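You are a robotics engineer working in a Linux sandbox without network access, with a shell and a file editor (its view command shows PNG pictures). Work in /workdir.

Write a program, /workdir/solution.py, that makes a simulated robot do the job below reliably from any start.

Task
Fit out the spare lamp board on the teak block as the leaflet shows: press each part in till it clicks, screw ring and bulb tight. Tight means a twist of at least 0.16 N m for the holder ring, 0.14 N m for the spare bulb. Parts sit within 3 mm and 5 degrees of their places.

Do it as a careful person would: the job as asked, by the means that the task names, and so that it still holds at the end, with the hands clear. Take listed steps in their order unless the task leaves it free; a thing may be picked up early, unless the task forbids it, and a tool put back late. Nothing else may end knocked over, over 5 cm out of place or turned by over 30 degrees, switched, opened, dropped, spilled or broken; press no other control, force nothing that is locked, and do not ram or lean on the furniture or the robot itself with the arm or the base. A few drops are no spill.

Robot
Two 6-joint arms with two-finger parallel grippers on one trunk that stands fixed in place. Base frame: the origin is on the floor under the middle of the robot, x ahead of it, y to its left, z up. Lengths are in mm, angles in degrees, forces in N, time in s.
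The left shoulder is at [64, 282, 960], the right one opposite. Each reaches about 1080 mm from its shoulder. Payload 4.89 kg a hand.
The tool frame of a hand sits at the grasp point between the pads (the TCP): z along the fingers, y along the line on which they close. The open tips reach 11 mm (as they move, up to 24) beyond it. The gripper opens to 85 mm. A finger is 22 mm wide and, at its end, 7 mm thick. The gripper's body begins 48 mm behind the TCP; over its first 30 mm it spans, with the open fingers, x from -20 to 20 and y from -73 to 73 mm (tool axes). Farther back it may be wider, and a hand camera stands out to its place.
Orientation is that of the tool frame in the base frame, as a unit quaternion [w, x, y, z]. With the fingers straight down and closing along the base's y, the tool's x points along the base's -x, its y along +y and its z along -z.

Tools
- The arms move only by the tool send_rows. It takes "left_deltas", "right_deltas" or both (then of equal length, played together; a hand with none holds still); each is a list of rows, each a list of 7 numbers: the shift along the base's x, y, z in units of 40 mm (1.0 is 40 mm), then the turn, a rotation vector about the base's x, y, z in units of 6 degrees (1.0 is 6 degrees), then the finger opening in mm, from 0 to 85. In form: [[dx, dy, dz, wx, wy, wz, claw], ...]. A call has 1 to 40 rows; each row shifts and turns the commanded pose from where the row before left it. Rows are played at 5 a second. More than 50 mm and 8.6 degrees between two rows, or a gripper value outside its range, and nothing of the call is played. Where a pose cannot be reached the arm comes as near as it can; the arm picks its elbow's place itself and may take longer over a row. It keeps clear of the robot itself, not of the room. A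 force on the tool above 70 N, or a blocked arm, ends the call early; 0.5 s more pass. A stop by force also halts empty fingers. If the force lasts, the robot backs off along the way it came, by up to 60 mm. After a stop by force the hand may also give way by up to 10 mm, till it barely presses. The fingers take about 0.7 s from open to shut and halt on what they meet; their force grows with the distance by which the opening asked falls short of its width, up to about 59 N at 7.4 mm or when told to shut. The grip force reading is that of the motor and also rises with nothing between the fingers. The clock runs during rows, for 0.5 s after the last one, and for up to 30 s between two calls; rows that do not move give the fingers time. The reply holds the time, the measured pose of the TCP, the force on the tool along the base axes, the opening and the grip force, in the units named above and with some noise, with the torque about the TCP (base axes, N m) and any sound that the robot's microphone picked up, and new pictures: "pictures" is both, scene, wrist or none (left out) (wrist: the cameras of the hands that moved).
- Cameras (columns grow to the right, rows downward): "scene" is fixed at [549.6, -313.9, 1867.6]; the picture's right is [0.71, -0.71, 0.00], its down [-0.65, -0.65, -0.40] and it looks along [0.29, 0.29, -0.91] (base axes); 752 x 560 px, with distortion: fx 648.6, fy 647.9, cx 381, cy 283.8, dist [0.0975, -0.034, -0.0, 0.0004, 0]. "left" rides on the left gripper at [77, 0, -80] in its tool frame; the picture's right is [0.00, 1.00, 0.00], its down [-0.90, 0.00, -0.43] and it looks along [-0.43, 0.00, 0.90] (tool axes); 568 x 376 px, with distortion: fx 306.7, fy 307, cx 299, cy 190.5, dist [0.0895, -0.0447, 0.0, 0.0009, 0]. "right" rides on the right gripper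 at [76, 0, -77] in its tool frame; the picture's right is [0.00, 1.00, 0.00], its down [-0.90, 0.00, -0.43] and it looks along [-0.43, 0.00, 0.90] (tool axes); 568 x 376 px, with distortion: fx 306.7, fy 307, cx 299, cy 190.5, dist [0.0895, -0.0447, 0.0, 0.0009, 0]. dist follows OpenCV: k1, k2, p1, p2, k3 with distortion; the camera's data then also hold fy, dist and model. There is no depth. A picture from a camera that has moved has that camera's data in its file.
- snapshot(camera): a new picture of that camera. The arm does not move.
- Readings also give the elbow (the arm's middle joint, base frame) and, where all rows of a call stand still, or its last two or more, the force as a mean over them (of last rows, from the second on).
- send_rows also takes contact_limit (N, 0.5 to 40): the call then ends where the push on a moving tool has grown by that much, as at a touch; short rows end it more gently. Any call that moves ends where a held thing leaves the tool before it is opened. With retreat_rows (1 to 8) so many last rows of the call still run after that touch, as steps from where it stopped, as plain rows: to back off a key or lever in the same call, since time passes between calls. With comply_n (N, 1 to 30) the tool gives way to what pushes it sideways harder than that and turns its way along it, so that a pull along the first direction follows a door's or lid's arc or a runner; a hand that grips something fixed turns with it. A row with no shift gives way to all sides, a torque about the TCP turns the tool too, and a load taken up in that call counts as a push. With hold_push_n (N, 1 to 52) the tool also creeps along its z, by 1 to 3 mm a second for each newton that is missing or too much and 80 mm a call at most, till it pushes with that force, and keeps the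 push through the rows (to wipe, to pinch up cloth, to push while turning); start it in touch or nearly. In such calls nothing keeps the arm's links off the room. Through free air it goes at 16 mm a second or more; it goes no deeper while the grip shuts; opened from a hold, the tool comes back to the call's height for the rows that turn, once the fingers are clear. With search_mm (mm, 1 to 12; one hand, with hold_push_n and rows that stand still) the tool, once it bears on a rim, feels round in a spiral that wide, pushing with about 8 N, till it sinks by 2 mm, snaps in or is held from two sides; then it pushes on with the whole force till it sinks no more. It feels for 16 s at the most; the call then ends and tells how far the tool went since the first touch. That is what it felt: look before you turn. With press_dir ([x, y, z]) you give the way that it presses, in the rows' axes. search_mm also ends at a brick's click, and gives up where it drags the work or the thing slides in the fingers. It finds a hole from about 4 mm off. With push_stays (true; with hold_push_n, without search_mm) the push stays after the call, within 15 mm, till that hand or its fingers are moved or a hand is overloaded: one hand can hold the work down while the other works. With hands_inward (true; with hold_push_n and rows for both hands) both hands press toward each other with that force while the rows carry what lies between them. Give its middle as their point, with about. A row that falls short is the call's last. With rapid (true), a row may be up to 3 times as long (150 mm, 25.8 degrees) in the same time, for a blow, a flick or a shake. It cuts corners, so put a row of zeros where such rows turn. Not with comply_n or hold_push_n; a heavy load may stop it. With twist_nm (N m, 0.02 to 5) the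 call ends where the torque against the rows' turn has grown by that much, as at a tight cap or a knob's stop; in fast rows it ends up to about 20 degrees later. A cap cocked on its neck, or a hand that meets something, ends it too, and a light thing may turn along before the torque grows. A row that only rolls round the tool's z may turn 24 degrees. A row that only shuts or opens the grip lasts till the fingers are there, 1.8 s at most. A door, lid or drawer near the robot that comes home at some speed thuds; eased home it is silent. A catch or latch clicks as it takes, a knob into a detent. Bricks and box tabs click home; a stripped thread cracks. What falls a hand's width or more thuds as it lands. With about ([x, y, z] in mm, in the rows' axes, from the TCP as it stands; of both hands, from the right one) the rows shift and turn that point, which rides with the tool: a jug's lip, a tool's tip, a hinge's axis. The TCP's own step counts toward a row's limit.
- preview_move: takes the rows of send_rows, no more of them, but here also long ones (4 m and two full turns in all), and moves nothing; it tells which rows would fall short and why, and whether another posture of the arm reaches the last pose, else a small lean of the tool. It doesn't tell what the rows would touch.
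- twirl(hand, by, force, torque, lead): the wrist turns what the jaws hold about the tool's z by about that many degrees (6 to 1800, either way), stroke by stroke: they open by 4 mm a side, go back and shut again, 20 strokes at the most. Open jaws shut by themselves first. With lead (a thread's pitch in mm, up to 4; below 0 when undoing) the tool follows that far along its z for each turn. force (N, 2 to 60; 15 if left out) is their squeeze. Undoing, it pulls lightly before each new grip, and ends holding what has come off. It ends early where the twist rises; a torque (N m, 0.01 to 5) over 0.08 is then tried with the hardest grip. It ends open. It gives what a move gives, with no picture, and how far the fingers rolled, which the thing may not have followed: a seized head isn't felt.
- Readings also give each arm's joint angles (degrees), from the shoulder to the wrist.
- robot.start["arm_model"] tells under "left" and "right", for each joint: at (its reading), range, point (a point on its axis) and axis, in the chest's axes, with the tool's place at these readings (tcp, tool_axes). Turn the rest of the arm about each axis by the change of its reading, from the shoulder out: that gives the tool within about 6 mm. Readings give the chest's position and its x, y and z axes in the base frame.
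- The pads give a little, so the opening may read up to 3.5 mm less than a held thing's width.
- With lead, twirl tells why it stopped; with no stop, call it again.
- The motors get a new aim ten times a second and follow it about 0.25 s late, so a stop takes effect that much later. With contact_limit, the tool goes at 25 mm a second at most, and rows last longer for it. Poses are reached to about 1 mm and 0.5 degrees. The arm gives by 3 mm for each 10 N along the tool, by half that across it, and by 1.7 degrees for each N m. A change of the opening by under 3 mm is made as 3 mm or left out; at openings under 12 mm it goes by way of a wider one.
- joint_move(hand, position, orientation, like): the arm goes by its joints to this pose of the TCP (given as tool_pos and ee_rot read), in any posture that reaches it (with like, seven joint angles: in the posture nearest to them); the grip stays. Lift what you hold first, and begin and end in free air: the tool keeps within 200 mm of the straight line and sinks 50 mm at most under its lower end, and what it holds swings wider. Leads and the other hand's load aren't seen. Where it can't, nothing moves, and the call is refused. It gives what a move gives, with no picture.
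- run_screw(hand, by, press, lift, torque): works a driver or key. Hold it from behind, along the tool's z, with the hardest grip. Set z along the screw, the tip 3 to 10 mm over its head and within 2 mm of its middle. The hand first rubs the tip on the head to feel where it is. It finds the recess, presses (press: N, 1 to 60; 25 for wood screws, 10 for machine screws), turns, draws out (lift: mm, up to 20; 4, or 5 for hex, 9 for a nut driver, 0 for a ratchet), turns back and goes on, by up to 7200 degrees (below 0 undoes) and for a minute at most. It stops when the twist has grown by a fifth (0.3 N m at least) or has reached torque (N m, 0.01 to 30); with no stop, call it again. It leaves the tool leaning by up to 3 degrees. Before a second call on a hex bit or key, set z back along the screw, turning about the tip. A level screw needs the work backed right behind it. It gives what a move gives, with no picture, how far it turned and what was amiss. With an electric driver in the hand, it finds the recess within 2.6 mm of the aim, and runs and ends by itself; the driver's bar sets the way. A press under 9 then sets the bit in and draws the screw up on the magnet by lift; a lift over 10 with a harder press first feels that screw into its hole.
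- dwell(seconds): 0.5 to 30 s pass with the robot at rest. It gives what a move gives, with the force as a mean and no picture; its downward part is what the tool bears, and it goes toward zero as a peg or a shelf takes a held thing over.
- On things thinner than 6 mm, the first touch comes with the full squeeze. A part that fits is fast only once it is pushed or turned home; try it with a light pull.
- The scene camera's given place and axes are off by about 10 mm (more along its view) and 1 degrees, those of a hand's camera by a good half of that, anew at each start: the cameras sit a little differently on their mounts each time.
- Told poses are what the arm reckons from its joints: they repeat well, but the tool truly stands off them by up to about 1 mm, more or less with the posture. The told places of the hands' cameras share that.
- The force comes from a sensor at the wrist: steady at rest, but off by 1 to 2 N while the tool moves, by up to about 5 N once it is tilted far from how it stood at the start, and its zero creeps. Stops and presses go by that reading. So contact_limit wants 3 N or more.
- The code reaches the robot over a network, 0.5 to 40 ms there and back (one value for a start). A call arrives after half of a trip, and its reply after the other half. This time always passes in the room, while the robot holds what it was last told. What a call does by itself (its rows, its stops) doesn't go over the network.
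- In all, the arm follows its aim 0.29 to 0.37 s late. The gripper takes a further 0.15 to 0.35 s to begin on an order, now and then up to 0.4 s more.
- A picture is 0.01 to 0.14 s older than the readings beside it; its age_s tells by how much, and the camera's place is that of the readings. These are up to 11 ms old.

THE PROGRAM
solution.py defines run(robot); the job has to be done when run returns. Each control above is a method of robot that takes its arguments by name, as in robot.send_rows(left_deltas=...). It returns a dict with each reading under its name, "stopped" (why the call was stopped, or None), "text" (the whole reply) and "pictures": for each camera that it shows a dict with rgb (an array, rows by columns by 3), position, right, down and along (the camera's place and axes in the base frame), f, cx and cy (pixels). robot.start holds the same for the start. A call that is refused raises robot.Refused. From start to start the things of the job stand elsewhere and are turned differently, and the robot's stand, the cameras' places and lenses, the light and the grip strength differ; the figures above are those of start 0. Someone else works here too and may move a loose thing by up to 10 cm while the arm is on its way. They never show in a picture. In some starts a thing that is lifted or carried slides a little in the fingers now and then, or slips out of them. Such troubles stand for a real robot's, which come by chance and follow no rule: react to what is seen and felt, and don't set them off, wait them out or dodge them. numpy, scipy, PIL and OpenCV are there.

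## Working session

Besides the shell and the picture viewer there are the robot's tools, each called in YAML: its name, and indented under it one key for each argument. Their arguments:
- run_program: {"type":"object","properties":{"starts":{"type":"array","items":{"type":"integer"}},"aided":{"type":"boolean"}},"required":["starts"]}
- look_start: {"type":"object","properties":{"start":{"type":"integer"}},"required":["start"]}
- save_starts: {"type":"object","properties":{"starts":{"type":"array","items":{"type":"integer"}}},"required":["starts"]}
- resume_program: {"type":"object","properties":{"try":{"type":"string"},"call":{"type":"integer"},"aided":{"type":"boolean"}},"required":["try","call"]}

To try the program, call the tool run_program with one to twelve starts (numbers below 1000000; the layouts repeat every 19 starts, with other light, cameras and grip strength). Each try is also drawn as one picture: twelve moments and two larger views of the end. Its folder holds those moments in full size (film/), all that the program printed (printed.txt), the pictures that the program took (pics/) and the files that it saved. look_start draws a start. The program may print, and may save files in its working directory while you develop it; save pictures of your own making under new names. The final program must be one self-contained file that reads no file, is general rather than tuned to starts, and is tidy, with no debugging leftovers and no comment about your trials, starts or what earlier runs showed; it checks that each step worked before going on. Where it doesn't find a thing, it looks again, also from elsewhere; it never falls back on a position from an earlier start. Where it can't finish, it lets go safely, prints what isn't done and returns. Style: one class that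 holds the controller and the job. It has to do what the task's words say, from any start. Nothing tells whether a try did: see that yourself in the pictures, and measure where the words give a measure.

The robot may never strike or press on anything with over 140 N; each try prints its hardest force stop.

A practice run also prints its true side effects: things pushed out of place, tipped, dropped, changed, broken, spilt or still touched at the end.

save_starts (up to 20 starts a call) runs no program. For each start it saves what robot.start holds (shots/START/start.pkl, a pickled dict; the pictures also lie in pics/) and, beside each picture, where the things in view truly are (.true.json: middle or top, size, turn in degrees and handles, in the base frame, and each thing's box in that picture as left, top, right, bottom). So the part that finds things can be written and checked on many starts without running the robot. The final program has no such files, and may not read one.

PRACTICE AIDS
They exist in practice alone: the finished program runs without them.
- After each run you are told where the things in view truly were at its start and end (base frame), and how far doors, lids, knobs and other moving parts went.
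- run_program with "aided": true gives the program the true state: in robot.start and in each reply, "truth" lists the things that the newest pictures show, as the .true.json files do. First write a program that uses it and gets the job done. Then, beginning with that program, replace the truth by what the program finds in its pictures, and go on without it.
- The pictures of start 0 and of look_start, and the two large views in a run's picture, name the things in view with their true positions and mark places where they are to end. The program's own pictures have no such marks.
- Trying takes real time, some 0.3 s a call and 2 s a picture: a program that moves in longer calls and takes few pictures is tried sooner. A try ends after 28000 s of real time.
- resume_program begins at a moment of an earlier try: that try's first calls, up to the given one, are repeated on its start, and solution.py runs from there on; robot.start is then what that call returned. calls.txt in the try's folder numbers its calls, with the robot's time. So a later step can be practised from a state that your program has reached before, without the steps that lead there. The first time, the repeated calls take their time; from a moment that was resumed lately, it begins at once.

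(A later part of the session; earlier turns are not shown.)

View /workdir/v/m1.png

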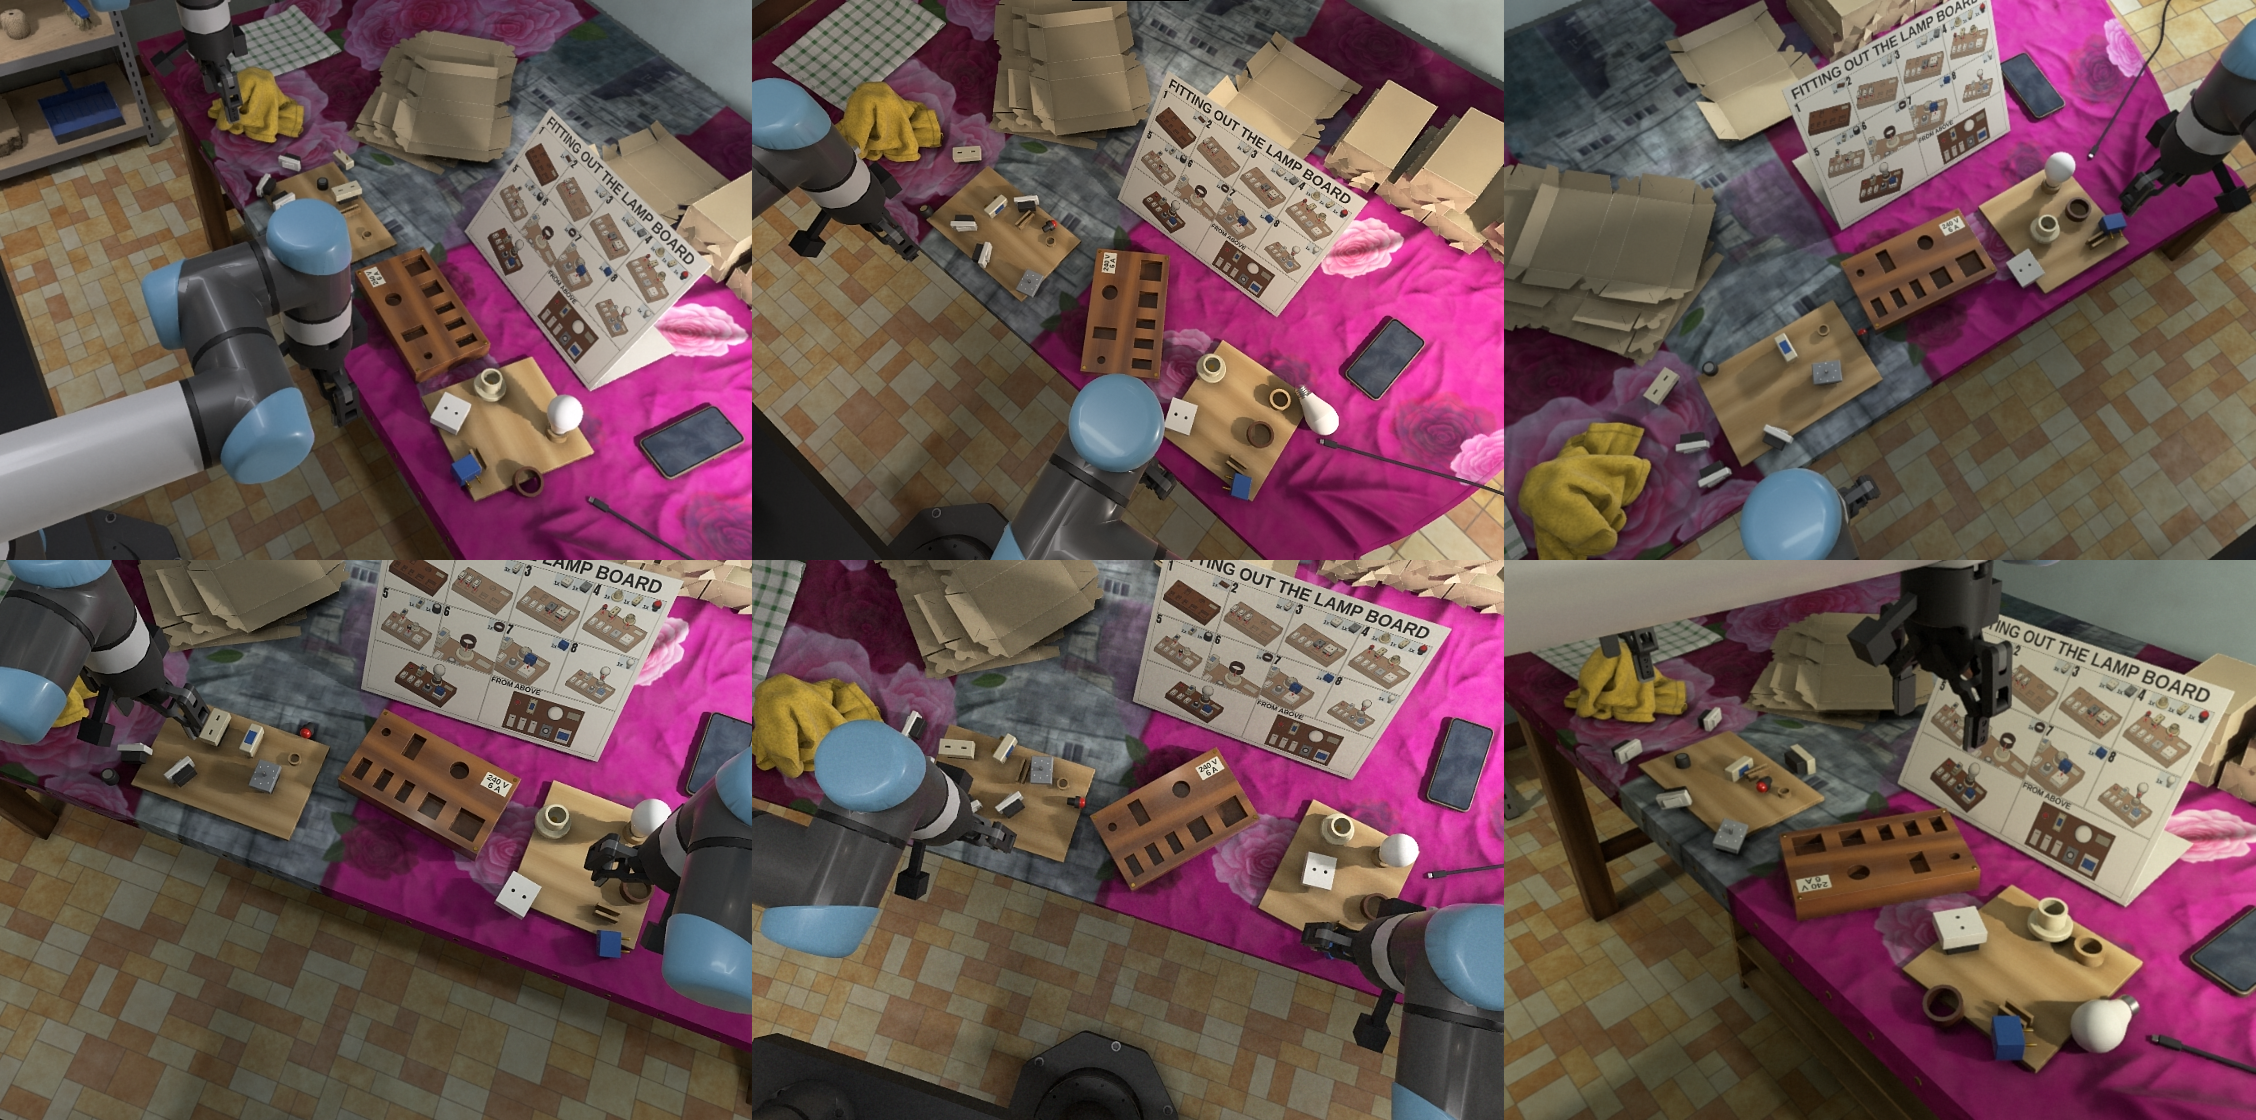

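```bash
cd /workdir
cat > base.py <<'EOF'
import numpy as np, pickle, os, time
from scipy.spatial.transform import Rotation as Rot
def q2R(q): return Rot.from_quat([q[1],q[2],q[3],q[0]]).as_matrix()
def R2q(R):
    q=Rot.from_matrix(R).as_quat(); return [float(q[3]),float(q[0]),float(q[1]),float(q[2])]
def rot(ax,deg):
    a={'x':[1,0,0],'y':[0,1,0],'z':[0,0,1]}[ax] if isinstance(ax,str) else np.array(ax)/np.linalg.norm(ax)
    return Rot.from_rotvec(np.radians(deg)*np.array(a,float)).as_matrix()
DOWN=np.diag([-1.,1,-1])
class B:
    def __init__(s,robot):
        s.r=robot; s.last=robot.start; s.gap={h:85. for h in('left','right')}; s.log=[]
    def pose(s,h): return np.array(s.last[h+'_tool_pos']),q2R(s.last[h+'_ee_rot'])
    def rows(s,h,p,R,gap=None,step=45,ang=8):
        p0,R0=s.pose(h)
        if R is None: R=R0
        if gap is not None: s.gap[h]=gap
        d=np.array(p,float)-p0; w=np.degrees(Rot.from_matrix(R@R0.T).as_rotvec())
        n=int(max(1,np.ceil(np.linalg.norm(d)/step),np.ceil(np.linalg.norm(w)/ang)))
        return [[*map(float,d/n/40),*map(float,w/n/6),float(s.gap[h])]]*n
    def move(s,h,p,R=None,gap=None,step=45,ang=8,**k):
        rows=s.rows(h,p,R,gap,step,ang)
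        while rows:
            s.last=s.r.send_rows(**{h+'_deltas':rows[:40]},**k); rows=rows[40:]
            if s.last['stopped']: print('STOP',s.last['stopped']); break
        return s.last
    def snap(s,h,tag=''):
        o=s.r.snapshot(camera=h)
        s.log.append(dict(tag=tag,cam=h,pic=o['pictures'][h],truth=o.get('truth'),read={k:v for k,v in s.last.items() if k not in('pictures','truth','text')}))
        return o
    def campose(s,h,target,dist,yaw,pitch):
        # camera looks at target from dist; pitch = angle of view from straight down, toward direction yaw
        R=rot('z',yaw)@rot('y',-(pitch-25.5))@DOWN
        c=np.array([77,0,-80.]); a=np.array([-.4305,0,.9026])
        return np.array(target,float)-R@a*dist-R@c,R
    def save(s,n='log.pkl'): pickle.dump(s.log,open(n,'wb'))
EOF
cat base.py > solution.py; cat >> solution.py <<'EOF'
def run(robot):
    b=B(robot)
    print(os.getcwd(), os.listdir('.'), os.cpu_count())
    print([k for k in robot.start]); print(robot.start.get('truth'))
    T={}
    for t in robot.start['truth']: T.setdefault(t['name'],[]).append(t)
    t0=time.time()
    h='right'
    for tgt,d,pit in (([1090,-60,870],330,55),([1100,40,920],190,55),([1100,-60,920],190,55),([1100,-160,920],190,55),([1070,-150,830],190,50),([1070,30,830],190,50)):
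        p,R=b.campose(h,tgt,d,0,pit); o=b.move(h,p,R); print(p,o['text']); o=b.snap(h,'leaf'); print(time.time()-t0)
    print(o['text'],[k for k in o])
    p,R=b.campose(h,T['teak switch block'][0]['centre'],260,0,10); b.move(h,p,R); b.snap(h,'block')
    p,R=b.campose(h,T['lamp parts board'][0]['centre'],300,0,10); b.move(h,p,R); b.snap(h,'lamp')
    h='left'
    p,R=b.campose(h,[820,330,770],300,0,10); b.move(h,p,R); b.snap(h,'sw')
    b.save()
EOF
```

```text
(no output)
```

run_program:
  starts: [0]
  aided: true

```text
start 0: the program ran to its end; ended at 16 s after 18 calls; force stops 0; side effects: none; picture: runs/002_start0/film.png
truly, at the start (base frame, mm): teak switch block middle [862.0, -60.0, 778.0], turned -178.0 degrees; switch insert middle [891.0, 338.0, 780.0], turned 150.0 degrees; switch insert middle [776.0, 353.0, 780.0], turned -26.0 degrees; switch insert middle [731.0, 470.0, 772.0], turned 178.0 degrees; fan regulator middle [794.0, 214.0, 786.0], turned 41.0 degrees; regulator cap middle [831.0, 315.0, 777.0], turned -140.0 degrees; fuse base middle [799.0, 473.0, 775.0], turned -27.0 degrees; fuse carrier middle [917.0, 423.0, 771.0], turned -149.0 degrees; pilot lens middle [865.0, 180.0, 784.0], turned -90.0 degrees; socket insert middle [810.0, -233.0, 785.0], turned -155.0 degrees; two pin adaptor middle [798.0, -394.0, 782.0], turned -5.0 degrees; batten holder middle [925.0, -200.0, 785.0], turned 105.0 degrees; holder ring middle [846.0, -319.0, 777.0], turned -89.0 degrees; spare bulb middle [928.0, -436.0, 785.0], turned -161.0 degrees; switch parts board middle [820.0, 275.0, 770.0], turned -90.0 degrees; lamp parts board middle [851.0, -319.0, 773.0], turned -89.0 degrees
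truly, at the end (base frame, mm): teak switch block middle [862.0, -60.0, 778.0], turned -178.0 degrees; switch insert middle [891.0, 338.0, 780.0], turned 150.0 degrees; switch insert middle [776.0, 353.0, 780.0], turned -26.0 degrees; switch insert middle [731.0, 470.0, 772.0], turned 178.0 degrees; fan regulator middle [794.0, 214.0, 786.0], turned 41.0 degrees; regulator cap middle [831.0, 315.0, 777.0], turned -140.0 degrees; fuse base middle [799.0, 473.0, 775.0], turned -27.0 degrees; fuse carrier middle [917.0, 423.0, 771.0], turned -149.0 degrees; pilot lens middle [865.0, 180.0, 784.0], turned -90.0 degrees; socket insert middle [810.0, -233.0, 785.0], turned -155.0 degrees; two pin adaptor middle [798.0, -394.0, 782.0], turned -5.0 degrees; batten holder middle [925.0, -200.0, 785.0], turned 105.0 degrees; holder ring middle [846.0, -319.0, 777.0], turned -89.0 degrees; spare bulb middle [928.0, -436.0, 785.0], turned -161.0 degrees; lamp parts board middle [851.0, -319.0, 773.0], turned -89.0 degrees; switch parts board middle [820.0, 275.0, 770.0], turned -90.0 degrees
008.5]
right_ee_rot: [0.259, -0.002, 0.966, 0.001]
right_wrist_force: [0.3, 0.6, -0.2]
right_wrist_torque: [-0.13, 0.0, -0.02]
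right_finger_gap: 85.1
right_gripper_force: 0.0
right_joint angles: [14.6, 74.6, 0.0, 1.1, 105.0, 97.1, 12.5]
right_elbow: [454.9, -310.1, 1073.0]
right hand out of reach, approached as far as the arm can: row 2 (row 2: joint 3 at its end (1 is at the shoulder); short by 30.0 mm and 0.0 degrees)
right joints allow a turn about the tool's z of: [160.0, -180.0]
chest position: [0.2, -0.1, 960.0]
chest axes: [[1.0, -0.0001, -0.0001], [0.0001, 1.0, 0.0001], [0.0001, -0.0001, 1.0]]
8.855990648269653
[1027.69479216 -150.          911.26754242] time_s: 9.5
left_tool_pos: [566.2, 299.9, 1068.4]
left_ee_rot: [0.0, 0.0, 1.0, 0.0]
left_wrist_force: [0.4, -0.1, -0.1]
left_wrist_torque: [0.02, 0.05, 0.0]
left_finger_gap: 85.1
left_gripper_force: 0.1
left_joint angles: [-1.6, 2.4, 0.0, 98.5, 100.9, 90.0, -1.6]
left_elbow: [77.9, 413.0, 1385.1]
right_tool_pos: [1026.7, -149.6, 911.3]
right_ee_rot: [0.213, 0.001, 0.977, 0.002]
right_wrist_force: [0.1, 0.2, -0.3]
right_wrist_torque: [-0.06, -0.02, 0.0]
right_finger_gap: 85.1
right_gripper_force: 0.0
right_joint angles: [8.8, 78.5, 0.0, 4.9, 107.8, 93.6, 8.1]
right_elbow: [470.1, -349.0, 1045.1]
right joints allow a turn about the tool's z of: [160.0, -180.0]
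chest position: [0.2, -0.1, 960.0]
chest axes: [[1.0, 0.0, -0.0001], [0.0, 1.0, 0.0], [0.0001, 0.0, 1.0]]
10.865784406661987
[1027.69479216   30.          911.26754242] time_s: 10.4
left_tool_pos: [566.0, 300.2, 1068.4]
left_ee_rot: [0.0, 0.0, 1.0, 0.0]
left_wrist_force: [0.3, 0.0, 0.0]
left_wrist_torque: [0.0, 0.04, 0.0]
left_finger_gap: 85.1
left_gripper_force: 0.1
left_joint angles: [-1.6, 2.3, 0.0, 98.6, 100.9, 90.0, -1.6]
left_elbow: [77.9, 413.0, 1385.1]
right_tool_pos: [1025.9, -145.2, 911.1]
right_ee_rot: [0.214, 0.001, 0.977, 0.002]
right_wrist_force: [0.4, 0.6, -0.4]
right_wrist_torque: [-0.09, 0.0, -0.02]
right_finger_gap: 85.1
right_gripper_force: 0.1
right_joint angles: [9.1, 78.9, 0.0, 4.1, 107.4, 93.7, 8.4]
right_elbow: [471.0, -346.9, 1041.9]
right hand out of reach, approached as far as the arm can: row 1 (row 1: joint 3 at its end (1 is at the shoulder); short by 41.0 mm and 0.0 degrees)
right joints allow a turn about the tool's z of: [160.0, -180.0]
chest position: [0.1, 0.0, 960.0]
chest axes: [[1.0, 0.0, 0.0], [0.0, 1.0, -0.0001], [0.0, 0.0001, 1.0]]
12.1146879196167
taken ['stopped', 'text', 'taken', 'truth', 'pictures']
```

```bash
cd /workdir; ls -R runs | head -70; head -c 3500 runs/002_start0/printed.txt; cat runs/002_start0/calls.txt
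```

```text
runs:
002_start0

runs/002_start0:
calls.txt
film
film.png
log.pkl
pics
printed.txt
solution.py

runs/002_start0/film:
00_0s.png
01_0s.png
02_6s.png
03_6s.png
04_6s.png
05_6s.png
06_12s.png
07_12s.png
08_12s.png
09_12s.png
10_16s.png
11_16s.png

runs/002_start0/pics:
000_left.json
000_left.png
000_right.json
000_right.png
000_scene.json
000_scene.png
002_right.json
002_right.png
005_right.json
005_right.png
007_right.json
007_right.png
009_right.json
009_right.png
011_right.json
011_right.png
013_right.json
013_right.png
016_right.json
016_right.png
018_right.json
018_right.png
020_left.json
020_left.png
/workdir/runs/002_start0 ['.link', 'solution.py', 'printed.txt', 'pics'] 2
['stopped', 'text', 'time_s', 'left_tool_pos', 'left_ee_rot', 'left_wrist_force', 'left_wrist_torque', 'left_finger_gap', 'left_gripper_force', 'left_joint angles', 'left_elbow', 'right_tool_pos', 'right_ee_rot', 'right_wrist_force', 'right_wrist_torque', 'right_finger_gap', 'right_gripper_force', 'right_joint angles', 'right_elbow', 'chest position', 'chest axes', 'truth', 'pictures', 'arm_model']
[{'name': 'teak switch block', 'centre': [862.0, -60.0, 778.0], 'size': [256.0, 150.0, 36.0], 'yaw': -178.0, 'tilt': 0, 'foot_top_z': [760.0, 796.0]}, {'name': 'switch insert', 'centre': [891.0, 338.0, 780.0], 'size': [24.0, 50.0, 32.0], 'yaw': 150.0, 'tilt': 90, 'foot_top_z': [768.0, 792.0]}, {'name': 'switch insert', 'centre': [776.0, 353.0, 780.0], 'size': [24.0, 50.0, 32.0], 'yaw': -26.0, 'tilt': 90, 'foot_top_z': [768.0, 792.0]}, {'name': 'switch insert', 'centre': [731.0, 470.0, 772.0], 'size': [24.0, 50.0, 32.0], 'yaw': 178.0, 'tilt': 90, 'foot_top_z': [760.0, 784.0]}, {'name': 'fan regulator', 'centre': [794.0, 214.0, 786.0], 'size': [38.0, 50.0, 37.0], 'yaw': 41.0, 'tilt': 0, 'foot_top_z':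 [768.0, 805.0]}, {'name': 'regulator cap', 'centre': [831.0, 315.0, 777.0], 'size': [25.0, 25.0, 18.0], 'yaw': -140.0, 'tilt': 0, 'foot_top_z': [768.0, 786.0]}, {'name': 'fuse base', 'centre': [799.0, 473.0, 775.0], 'size': [28.0, 58.0, 31.0], 'yaw': -27.0, 'tilt': 0, 'foot_top_z': [760.0, 791.0]}, {'name': 'fuse carrier', 'centre': [917.0, 423.0, 771.0], 'size': [22.0, 52.0, 29.0], 'yaw': -149.0, 'tilt': 90, 'foot_top_z': [760.0, 782.0]}, {'name': 'pilot lens', 'centre': [865.0, 180.0, 784.0], 'size': [22.0, 22.0, 32.0], 'yaw': -90.0, 'tilt': 0, 'foot_top_z': [768.0, 800.0]}, {'name': 'socket insert', 'centre': [810.0, -233.0, 785.0], 'size': [48.0, 56.0, 34.0], 'yaw': -155.0, 'tilt': 0, 'foot_top_z': [768.0, 802.0]}, {'name': 'two pin adaptor', 'centre': [798.0, -394.0, 782.0], 'size': [38.0, 28.0, 45.0], 'yaw': -5.0, 'tilt': 90, 'foot_top_z': [768.0, 796.0]}, {'name': 'batten holder', 'centre': [925.0, -200.0, 785.0], 'size': [56.0, 56.0, 44.0], 'yaw': 105.0, 'tilt': 20, 'foot_top_z': [753.0, 817.0]}, {'name': 'holder ring', 'centre': [846.0, -319.0, 777.0], 'size': [47.0, 47.0, 18.0], 'yaw': -89.0, 'tilt': 0, 'foot_top_z': [768.0, 786.0]}, {'name': 'spare bulb', 'centre': [928.0, -436.0, 785.0], 'size': [54.0, 54.0, 100.0], 'yaw': -161.0, 'tilt': 85, 'foot_top_z': [749.0, 821.0]}, {'name': 'switch parts board', 'centre': [820.0, 275.0, 770.0], 'size': [280.0, 180.0, 20.0], 'yaw': -90.0, 'tilt': 0, 'foot_top_z': [760.0, 780.0]}, {'name': 'lamp parts board', 'centre': [851.0, -319.0, 773.0], 'size': [200.0, 220.0, 26.0], 'yaw': -89.0, 'tilt': 0, 'foot_top_z': [760.0, 786.0]}]
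[ 926.09189469  -60.         1027.57441227] time_s: 3.5
left_tool_pos: [566.2, 299.8, 1068.6]
left_ee_rot: [0.0, 0.0, 1.0, 0.0]
left_wrist_force: [0.7, 0.1, 0.3]
left_wrist_torque: [-0.02, 0.11, -0.01]
left_finger_gap: 85.1
left_gripper_force: 0.2
left_joint angles: [-1.6, 2.4, 0.0, 98.5, 100.9, 90.0, -1.6]
left_elbow: [77.9, 413.0, 1385.1]
right_tool_pos: [926.2, -61.4, 1028.4]
right_ee_rot: [0.255, 0.002, 0.967, 0.0]
right_wrist_force: [-0.2, 0.8, -0.2]
right_wrist_torque: [-0.13, -0.05, -0.04]
right_finger_gap: 85.1
right_gripper_force: 0.1
right_joint angles: [16.4, 52.8, 0.0, 40.9, 122.2, 98.1, 14.5]
right_elbow: [383.0, -318.1, 1217.1]
right joints allow a turn about the tool's z of: [160.0, -191 3.5 s send_rows
2 3.5 s snapshot
3 5.8 s send_rows
4 5.9 s snapshot
5 6.7 s send_rows
6 6.8 s snapshot
7 7.8 s send_rows
8 7.8 s snapshot
9 9.5 s send_rows
10 9.6 s snapshot
11 10.4 s send_rows
12 10.4 s snapshot
13 11.6 s send_rows
14 11.6 s snapshot
15 14.3 s send_rows
16 14.3 s snapshot
17 16.4 s send_rows
18 16.4 s snapshot
```

```bash
cd /workdir; cat > mont.py <<'EOF'
import sys
from PIL import Image
def mont(files,out,cols=2,scale=1.0):
    ims=[Image.open(f).convert('RGB') if isinstance(f,str) else Image.fromarray(f) for f in files]
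    ims=[im.resize((int(im.width*scale),int(im.height*scale)),Image.LANCZOS) for im in ims]
    W=max(i.width for i in ims);H=max(i.height for i in ims)
    m=Image.new('RGB',(W*cols,H*((len(ims)+cols-1)//cols)))
    for i,im in enumerate(ims): m.paste(im,(W*(i%cols),H*(i//cols)))
    m.save(out)
if __name__=='__main__':
    mont(sys.argv[4:],sys.argv[1],int(sys.argv[2]),float(sys.argv[3]))
EOF
P=runs/002_start0/pics; python3 mont.py v/a.png 2 1.6 $P/002_right.png $P/005_right.png $P/007_right.png $P/011_right.png; python3 mont.py v/b.png 2 1.6 $P/016_right.png $P/018_right.png $P/020_left.png $P/009_right.png
```

```text
(no output)
```

View /workdir/v/a.png

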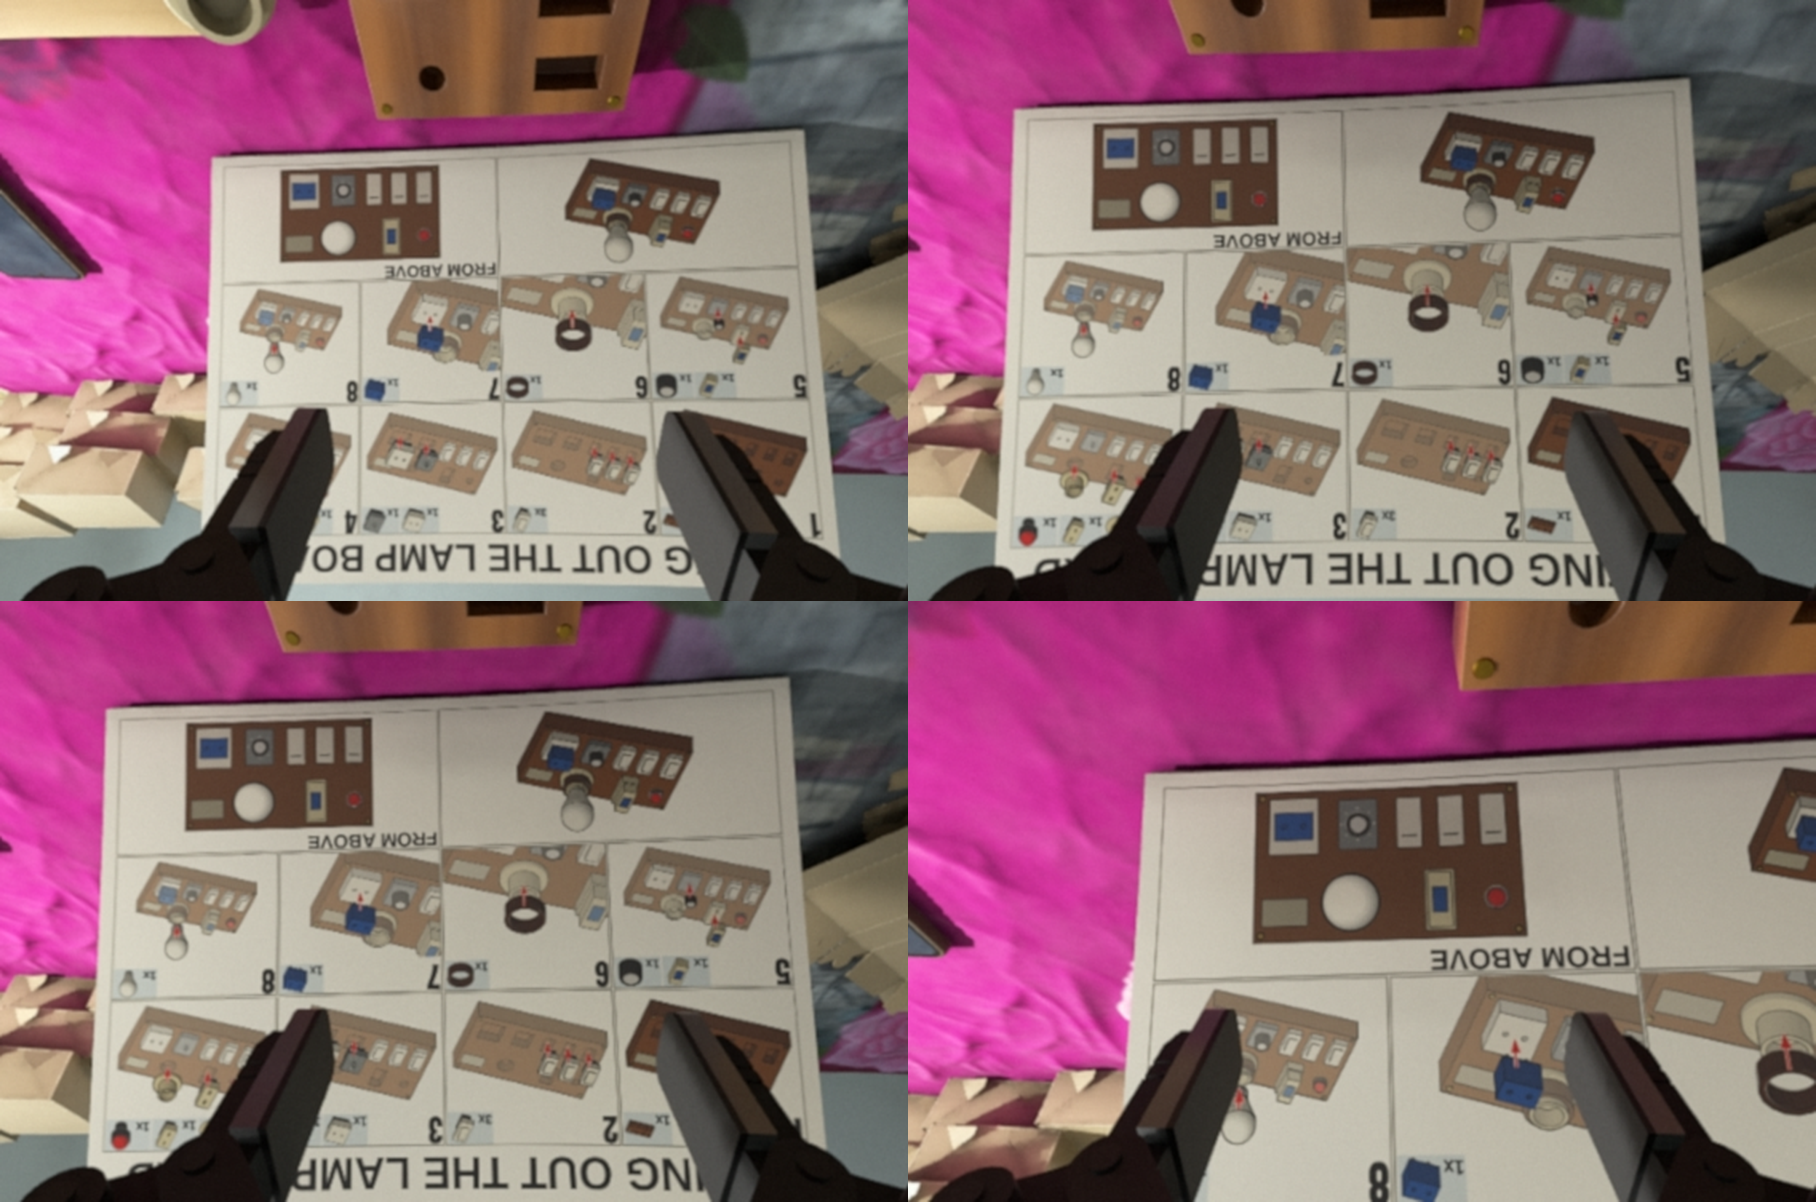

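View /workdir/v/b.png

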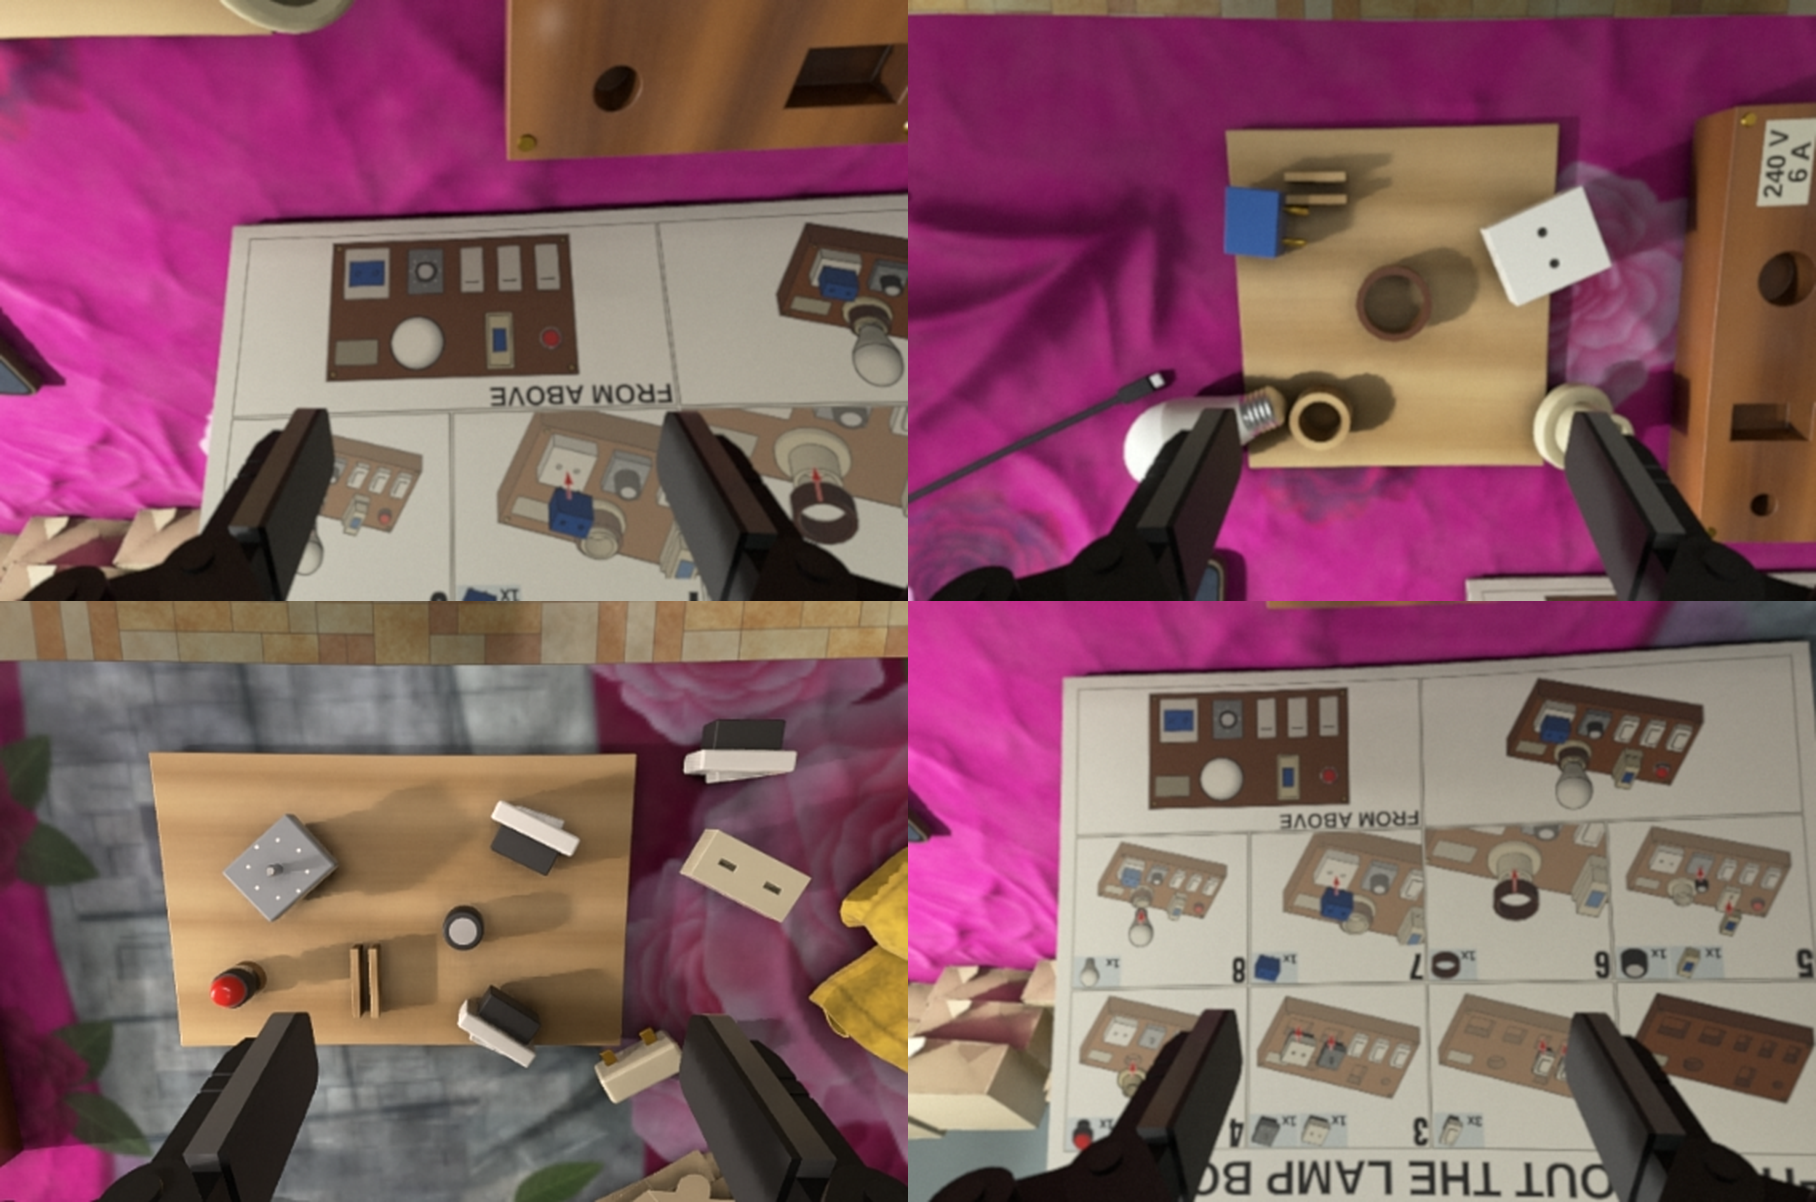

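```bash
cd /workdir
grep -n "reach\|STOP\|right_tool_pos\|time_s" runs/002_start0/printed.txt | cut -c1-250 | tail -22
cat > base.py <<'EOF'
import numpy as np, pickle, os, time
from scipy.spatial.transform import Rotation as Rot
def q2R(q): return Rot.from_quat([q[1],q[2],q[3],q[0]]).as_matrix()
def R2q(R):
    q=Rot.from_matrix(R).as_quat(); return [float(q[3]),float(q[0]),float(q[1]),float(q[2])]
def rot(ax,deg):
    a={'x':[1,0,0],'y':[0,1,0],'z':[0,0,1]}[ax] if isinstance(ax,str) else np.array(ax)/np.linalg.norm(ax)
    return Rot.from_rotvec(np.radians(deg)*np.array(a,float)).as_matrix()
DOWN=np.diag([-1.,1,-1])
def ik(h,p,R):
    s=1 if h=='left' else -1
    b=np.array([60,420*s,960.]); w=p-242*R[:,2]-b
    phi=np.arctan2(w[1],w[0])+s*np.arcsin(134/np.hypot(w[0],w[1]))
    u=np.array([np.cos(phi),np.sin(phi),0]); n=np.array([-u[1],u[0],0])
    a=np.cross(R[:,2],n); sn=np.linalg.norm(a); a/=sn
    j=w-100*a
    return np.hypot(j@u,j[2]), np.degrees(np.arctan2(a@R[:,1],-a@R[:,0])), sn, j[2]+960
def split(R):
    z=R[:,2]; ax=np.cross([0,0,-1],z); an=np.arctan2(np.linalg.norm(ax),-z[2])
    t=ax/max(np.linalg.norm(ax),1e-9)*an
    Y=Rot.from_rotvec(-t).as_matrix()@R@DOWN
    return t,np.degrees(np.arctan2(Y[1,0],Y[0,0]))
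class B:
    def __init__(s,robot):
        s.r=robot; s.last=robot.start; s.gap={h:85. for h in('left','right')}; s.log=[]
    def pose(s,h): return np.array(s.last[h+'_tool_pos']),q2R(s.last[h+'_ee_rot'])
    def ok(s,h,p,R):
        r,j6,sn,z=ik(h,p,R); return r<812 and abs(j6)<168 and sn>.4 and z>880
    def rows(s,h,p,R,gap=None,step=45,ang=8):
        p0,R0=s.pose(h); p=np.array(p,float)
        if R is None: R=R0
        if gap is not None: s.gap[h]=gap
        t0,y0=split(R0); t1,y1=split(R)
        dj=ik(h,p,R)[1]-ik(h,p0,R0)[1]
        dy=(y1-y0+dj+180)%360-180-dj
        n=int(max(1,np.ceil(np.linalg.norm(p-p0)/step),np.ceil((abs(dy)+np.degrees(np.linalg.norm(t1-t0)))/ang)))
        rows=[];Rp=R0
        for i in range(1,n+1):
            f=i/n; Ri=Rot.from_rotvec(t0+(t1-t0)*f).as_matrix()@rot('z',y0+dy*f)@DOWN
            w=np.degrees(Rot.from_matrix(Ri@Rp.T).as_rotvec()); Rp=Ri
            rows.append([*map(float,(p-p0)/n/40),*map(float,w/6),float(s.gap[h])])
        return rows
    def move(s,h,p,R=None,gap=None,step=45,ang=8,still=1,**k):
        rows=s.rows(h,p,R,gap,step,ang); rows+=[[0]*6+[float(s.gap[h])]]*still
        while rows:
            s.last=s.r.send_rows(**{h+'_deltas':rows[:40]},**k); rows=rows[40:]
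            if s.last['stopped'] or 'reach' in s.last['text']: print('STOP',s.last['stopped'],s.extra()); break
        return s.last
    def extra(s):
        return [l for l in s.last['text'].split('\n') if not l.startswith(('left_','right_','chest','time_s')) and 'joints allow' not in l]
    def snap(s,h,tag=''):
        o=s.r.snapshot(camera=h)
        s.log.append(dict(tag=tag,cam=h,pic=o['pictures'][h],truth=o.get('truth'),read={k:v for k,v in s.last.items() if k not in('pictures','truth','text')}))
        return o
    def campose(s,h,target,dist,yaw,pitch):
        R=rot('z',yaw)@rot('y',-(pitch-25.5))@DOWN
        c=np.array([77,0,-80.]); a=np.array([-.4305,0,.9026])
        return np.array(target,float)-R@a*dist-R@c,R
    def save(s,n='log.pkl'): pickle.dump(s.log,open(n,'wb'))
EOF
python3 - <<'EOF'
from base import *
L=pickle.load(open('runs/002_start0/log.pkl','rb'))
for l in L:
    h=l['cam'];r=l['read'];p=np.array(r[h+'_tool_pos']);R=q2R(r[h+'_ee_rot']);c=l['pic']
    print(h,p,r[h+'_joint angles'],np.round(ik(h,p,R),1),np.round(R.T@(c['position']-p),2),np.round(R.T@c['along'],4),c['age_s'])
print(ik('left',np.array([600,300,1000.]),rot('z',30)@DOWN))
for s in range(19):
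    d=pickle.load(open(f'shots/{s}/start.pkl','rb'))
    o=[s]
    for h in('left','right'):
        p=np.array(d[h+'_tool_pos']);R=q2R(d[h+'_ee_rot']);c=d['pictures'][h]
        o+=[p.round(),round(split(R)[1]),np.round(R.T@(c['position']-p)),np.round(R.T@c['along'],2)]
    print(*o,c['f'],c['cx'],c['cy'],c['dist'][:2],c['rgb'].shape,d['chest position'])
EOF
```

```text
2:['stopped', 'text', 'time_s', 'left_tool_pos', 'left_ee_rot', 'left_wrist_force', 'left_wrist_torque', 'left_finger_gap', 'left_gripper_force', 'left_joint angles', 'left_elbow', 'right_tool_pos', 'right_ee_rot', 'right_wrist_force', 'right_wrist_t
4:[ 926.09189469  -60.         1027.57441227] time_s: 3.5
13:right_tool_pos: [926.2, -61.4, 1028.4]
25:[1050.77284323   40.          997.27115307] time_s: 5.8
34:right_tool_pos: [971.0, -22.3, 1016.2]
42:right hand out of reach, approached as far as the arm can: row 2 (row 2: joint 3 at its end (1 is at the shoulder); short by 22.0 mm and 0.0 degrees)
47:[1050.77284323  -60.          997.27115307] time_s: 6.7
56:right_tool_pos: [973.6, -25.1, 1014.0]
64:right hand out of reach, approached as far as the arm can: row 1 (row 1: joint 3 at its end (1 is at the shoulder); short by 27.0 mm and 0.0 degrees)
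69:[1050.77284323 -160.          997.27115307] time_s: 7.8
78:right_tool_pos: [996.0, -68.6, 1008.5]
86:right hand out of reach, approached as far as the arm can: row 2 (row 2: joint 3 at its end (1 is at the shoulder); short by 30.0 mm and 0.0 degrees)
91:[1027.69479216 -150.          911.26754242] time_s: 9.5
100:right_tool_pos: [1026.7, -149.6, 911.3]
112:[1027.69479216   30.          911.26754242] time_s: 10.4
121:right_tool_pos: [1025.9, -145.2, 911.1]
129:right hand out of reach, approached as far as the arm can: row 1 (row 1: joint 3 at its end (1 is at the shoulder); short by 41.0 mm and 0.0 degrees)
right [ 926.2  -61.4 1028.4] [16.4, 52.8, 0.0, 40.9, 122.2, 98.1, 14.5] [7.6560e+02 1.4500e+01 1.0000e+00 1.1912e+03] [ 7.533e+01  3.000e-02 -7.822e+01] [-0.4296  0.0016  0.903 ] 0.048
right [ 971.   -22.3 1016.2] [17.9, 73.4, 0.0, 2.2, 104.1, 98.4, 15.6] [8.1710e+02 1.5600e+01 1.0000e+00 1.1791e+03] [ 75.47  -0.48 -77.96] [-0.4308  0.0018  0.9024] 0.03
right [ 973.6  -25.1 1014. ] [17.7, 74.1, 0.0, 1.1, 103.8, 98.2, 15.4] [8.1730e+02 1.5300e+01 1.0000e+00 1.1768e+03] [ 75.59   0.22 -78.36] [-4.319e-01 -8.000e-04  9.020e-01] 0.043
right [ 996.   -68.6 1008.5] [14.6, 74.6, 0.0, 1.1, 105.0, 97.1, 12.5] [8.1700e+02 1.2500e+01 1.0000e+00 1.1692e+03] [ 75.45   0.48 -77.89] [-4.304e-01  9.000e-04  9.026e-01] 0.046
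right [1026.7 -149.6  911.3] [8.8, 78.5, 0.0, 4.9, 107.8, 93.6, 8.1] [8.1630e+02 8.2000e+00 1.0000e+00 1.0901e+03] [ 7.548e+01 -4.000e-02 -7.800e+01] [-4.309e-01  2.000e-04  9.024e-01] 0.032
right [1025.9 -145.2  911.1] [9.1, 78.9, 0.0, 4.1, 107.4, 93.7, 8.4] [8.1650e+02 8.4000e+00 1.0000e+00 1.0895e+03] [ 75.3   -0.24 -78.46] [-4.297e-01  4.000e-04  9.030e-01] 0.045
right [1006.7 -136.6  913.2] [9.7, 78.7, 0.0, 2.0, 100.9, 93.2, 9.2] [8.1670e+02 9.1000e+00 1.0000e+00 1.1056e+03] [ 75.58   0.45 -77.92] [-4.299e-01 -9.000e-04  9.029e-01] 0.048
right [ 852.1 -317.9  971. ] [-2.1, 60.0, 0.0, 21.4, 66.1, 90.6, -2.0] [ 8.0270e+02 -2.0000e+00  1.0000e+00  1.2308e+03] [ 75.83  -0.17 -77.96] [-0.4305  0.0017  0.9026] 0.024
left [821.  329.9 968.2] [-3.1, 51.3, 0.0, 38.4, 74.2, 90.7, -3.1] [7.7140e+02 3.1000e+00 1.0000e+00 1.2281e+03] [ 77.14  -0.79 -79.36] [-0.4304  0.0024  0.9027] 0.047
(np.float64(519.8351070072333), np.float64(-28.510081327644066), np.float64(1.0), np.float64(1242.0))
0 [ 566.  300. 1069.] 0 [ 77.  -0. -80.] [-0.43  0.    0.9 ] [ 562. -232. 1073.] 0 [ 76.  -0. -78.] [-0.43  0.    0.9 ] 306.7 299.0 190.5 [ 0.0895 -0.0447] (376, 568, 3) [0.1, 0.0, 960.0]
1 [ 609.  268. 1090.] 0 [ 78.   0. -80.] [-0.43 -0.    0.9 ] [ 498. -329. 1105.] 0 [ 77.  -0. -81.] [-0.43 -0.    0.9 ] 306.7 299.0 190.5 [ 0.0895 -0.0447] (376, 568, 3) [0.0, -0.0, 960.0]
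2 [ 535.  280. 1088.] 0 [ 76.   0. -80.] [-0.43 -0.    0.9 ] [ 527. -189. 1118.] 0 [ 76.  -0. -79.] [-0.43 -0.    0.9 ] 306.7 299.0 190.5 [ 0.0895 -0.0447] (376, 568, 3) [-0.1, -0.1, 959.9]
3 [ 516.  219. 1054.] 0 [ 77.  -1. -79.] [-0.43 -0.    0.9 ] [ 648. -407. 1065.] 0 [ 77.   0. -81.] [-0.43 -0.    0.9 ] 306.7 299.0 190.5 [ 0.0895 -0.0447] (376, 568, 3) [0.0, -0.1, 960.1]
4 [ 695.  325. 1046.] 0 [ 76.   0. -80.] [-0.43 -0.    0.9 ] [ 682. -287. 1056.] 0 [ 77.   0. -81.] [-0.43 -0.    0.9 ] 306.7 299.0 190.5 [ 0.0895 -0.0447] (376, 568, 3) [-0.2, 0.0, 960.0]
5 [ 546.  264. 1079.] 0 [ 77.  -1. -80.] [-0.43  0.    0.9 ] [ 548. -234. 1098.] 0 [ 77.   0. -81.] [-0.43  0.    0.9 ] 306.7 299.0 190.5 [ 0.0895 -0.0447] (376, 568, 3) [0.0, -0.2, 960.1]
6 [ 532.  178. 1037.] 0 [ 77.   1. -80.] [-0.43 -0.    0.9 ] [ 627. -288. 1114.] 0 [ 77.  -0. -81.] [-0.43  0.    0.9 ] 306.7 299.0 190.5 [ 0.0895 -0.0447] (376, 568, 3) [0.1, -0.0, 960.0]
7 [ 650.  357. 1078.] 0 [ 77.  -1. -80.] [-0.43  0.    0.9 ] [ 697. -261. 1010.] 0 [ 77.  -0. -81.] [-0.43  0.    0.9 ] 306.7 299.0 190.5 [ 0.0895 -0.0447] (376, 568, 3) [-0.3, -0.1, 960.3]
8 [ 585.  291. 1028.] 0 [ 77.  -1. -80.] [-0.43  0.    0.9 ] [ 624. -261. 1058.] 0 [ 77.  -0. -81.] [-0.43  0.    0.9 ] 306.7 299.0 190.5 [ 0.0895 -0.0447] (376, 568, 3) [0.2, 0.0, 959.9]
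9 [ 670.  322. 1092.] 0 [ 76.   0. -80.] [-0.43  0.    0.9 ] [ 603. -286. 1046.] 0 [ 77.  -0. -80.] [-0.43  0.    0.9 ] 306.7 299.0 190.5 [ 0.0895 -0.0447] (376, 568, 3) [-0.1, -0.0, 959.9]
10 [ 516.  218. 1088.] 0 [ 78.  -1. -80.] [-0.43 -0.    0.9 ] [ 669. -252. 1065.] 0 [ 77.   0. -81.] [-0.43 -0.    0.9 ] 306.7 299.0 190.5 [ 0.0895 -0.0447] (376, 568, 3) [-0.1, -0.2, 959.9]
11 [ 590.  366. 1015.] 0 [ 76.   0. -80.] [-0.43 -0.    0.9 ] [ 545. -132. 1064.] 0 [ 77.  -0. -81.] [-0.43  0.    0.9 ] 306.7 299.0 190.5 [ 0.0895 -0.0447] (376, 568, 3) [-0.0, 0.1, 960.0]
12 [ 524.  200. 1091.] 0 [ 77.   1. -80.] [-0.43 -0.    0.9 ] [ 702. -306. 1025.] 0 [ 77.   0. -81.] [-0.43 -0.    0.9 ] 306.7 299.0 190.5 [ 0.0895 -0.0447] (376, 568, 3) [0.1, -0.1, 960.1]
13 [ 680.  309. 1023.] 0 [ 76.   0. -80.] [-0.43 -0.    0.9 ] [ 535. -280. 1033.] 0 [ 77.  -0. -81.] [-0.43 -0.    0.9 ] 306.7 299.0 190.5 [ 0.0895 -0.0447] (376, 568, 3) [0.1, 0.0, 960.1]
14 [ 589.  134. 1098.] 0 [ 76.  -0. -80.] [-0.43 -0.    0.9 ] [ 516. -219. 1056.] 0 [ 77.  -0. -81.] [-0.43 -0.    0.9 ] 306.7 299.0 190.5 [ 0.0895 -0.0447] (376, 568, 3) [0.1, -0.0, 960.1]
15 [ 682.  327. 1009.] 0 [ 76.  -0. -80.] [-0.43  0.    0.9 ] [ 674. -201. 1027.] 0 [ 77.   0. -81.] [-0.43  0.    0.9 ] 306.7 299.0 190.5 [ 0.0895 -0.0447] (376, 568, 3) [0.1, 0.0, 960.0]
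16 [ 577.  160. 1055.] 0 [ 76.   0. -80.] [-0.43  0.    0.9 ] [ 642. -359. 1074.] 0 [ 77.  -0. -81.] [-0.43  0.    0.9 ] 306.7 299.0 190.5 [ 0.0895 -0.0447] (376, 568, 3) [0.1, -0.0, 960.0]
17 [ 593.  238. 1099.] 0 [ 77.  -0. -80.] [-0.43  0.    0.9 ] [ 518. -215. 1110.] 0 [ 77.  -0. -81.] [-0.43  0.    0.9 ] 306.7 299.0 190.5 [ 0.0895 -0.0447] (376, 568, 3) [0.1, -0.3, 959.9]
18 [ 624.  317. 1035.] 0 [ 76.   0. -80.] [-0.43  0.    0.9 ] [ 512. -229. 1051.] 0 [ 77.  -0. -81.] [-0.43  0.    0.9 ] 306.7 299.0 190.5 [ 0.0895 -0.0447] (376, 568, 3) [0.1, 0.1, 960.0]
```

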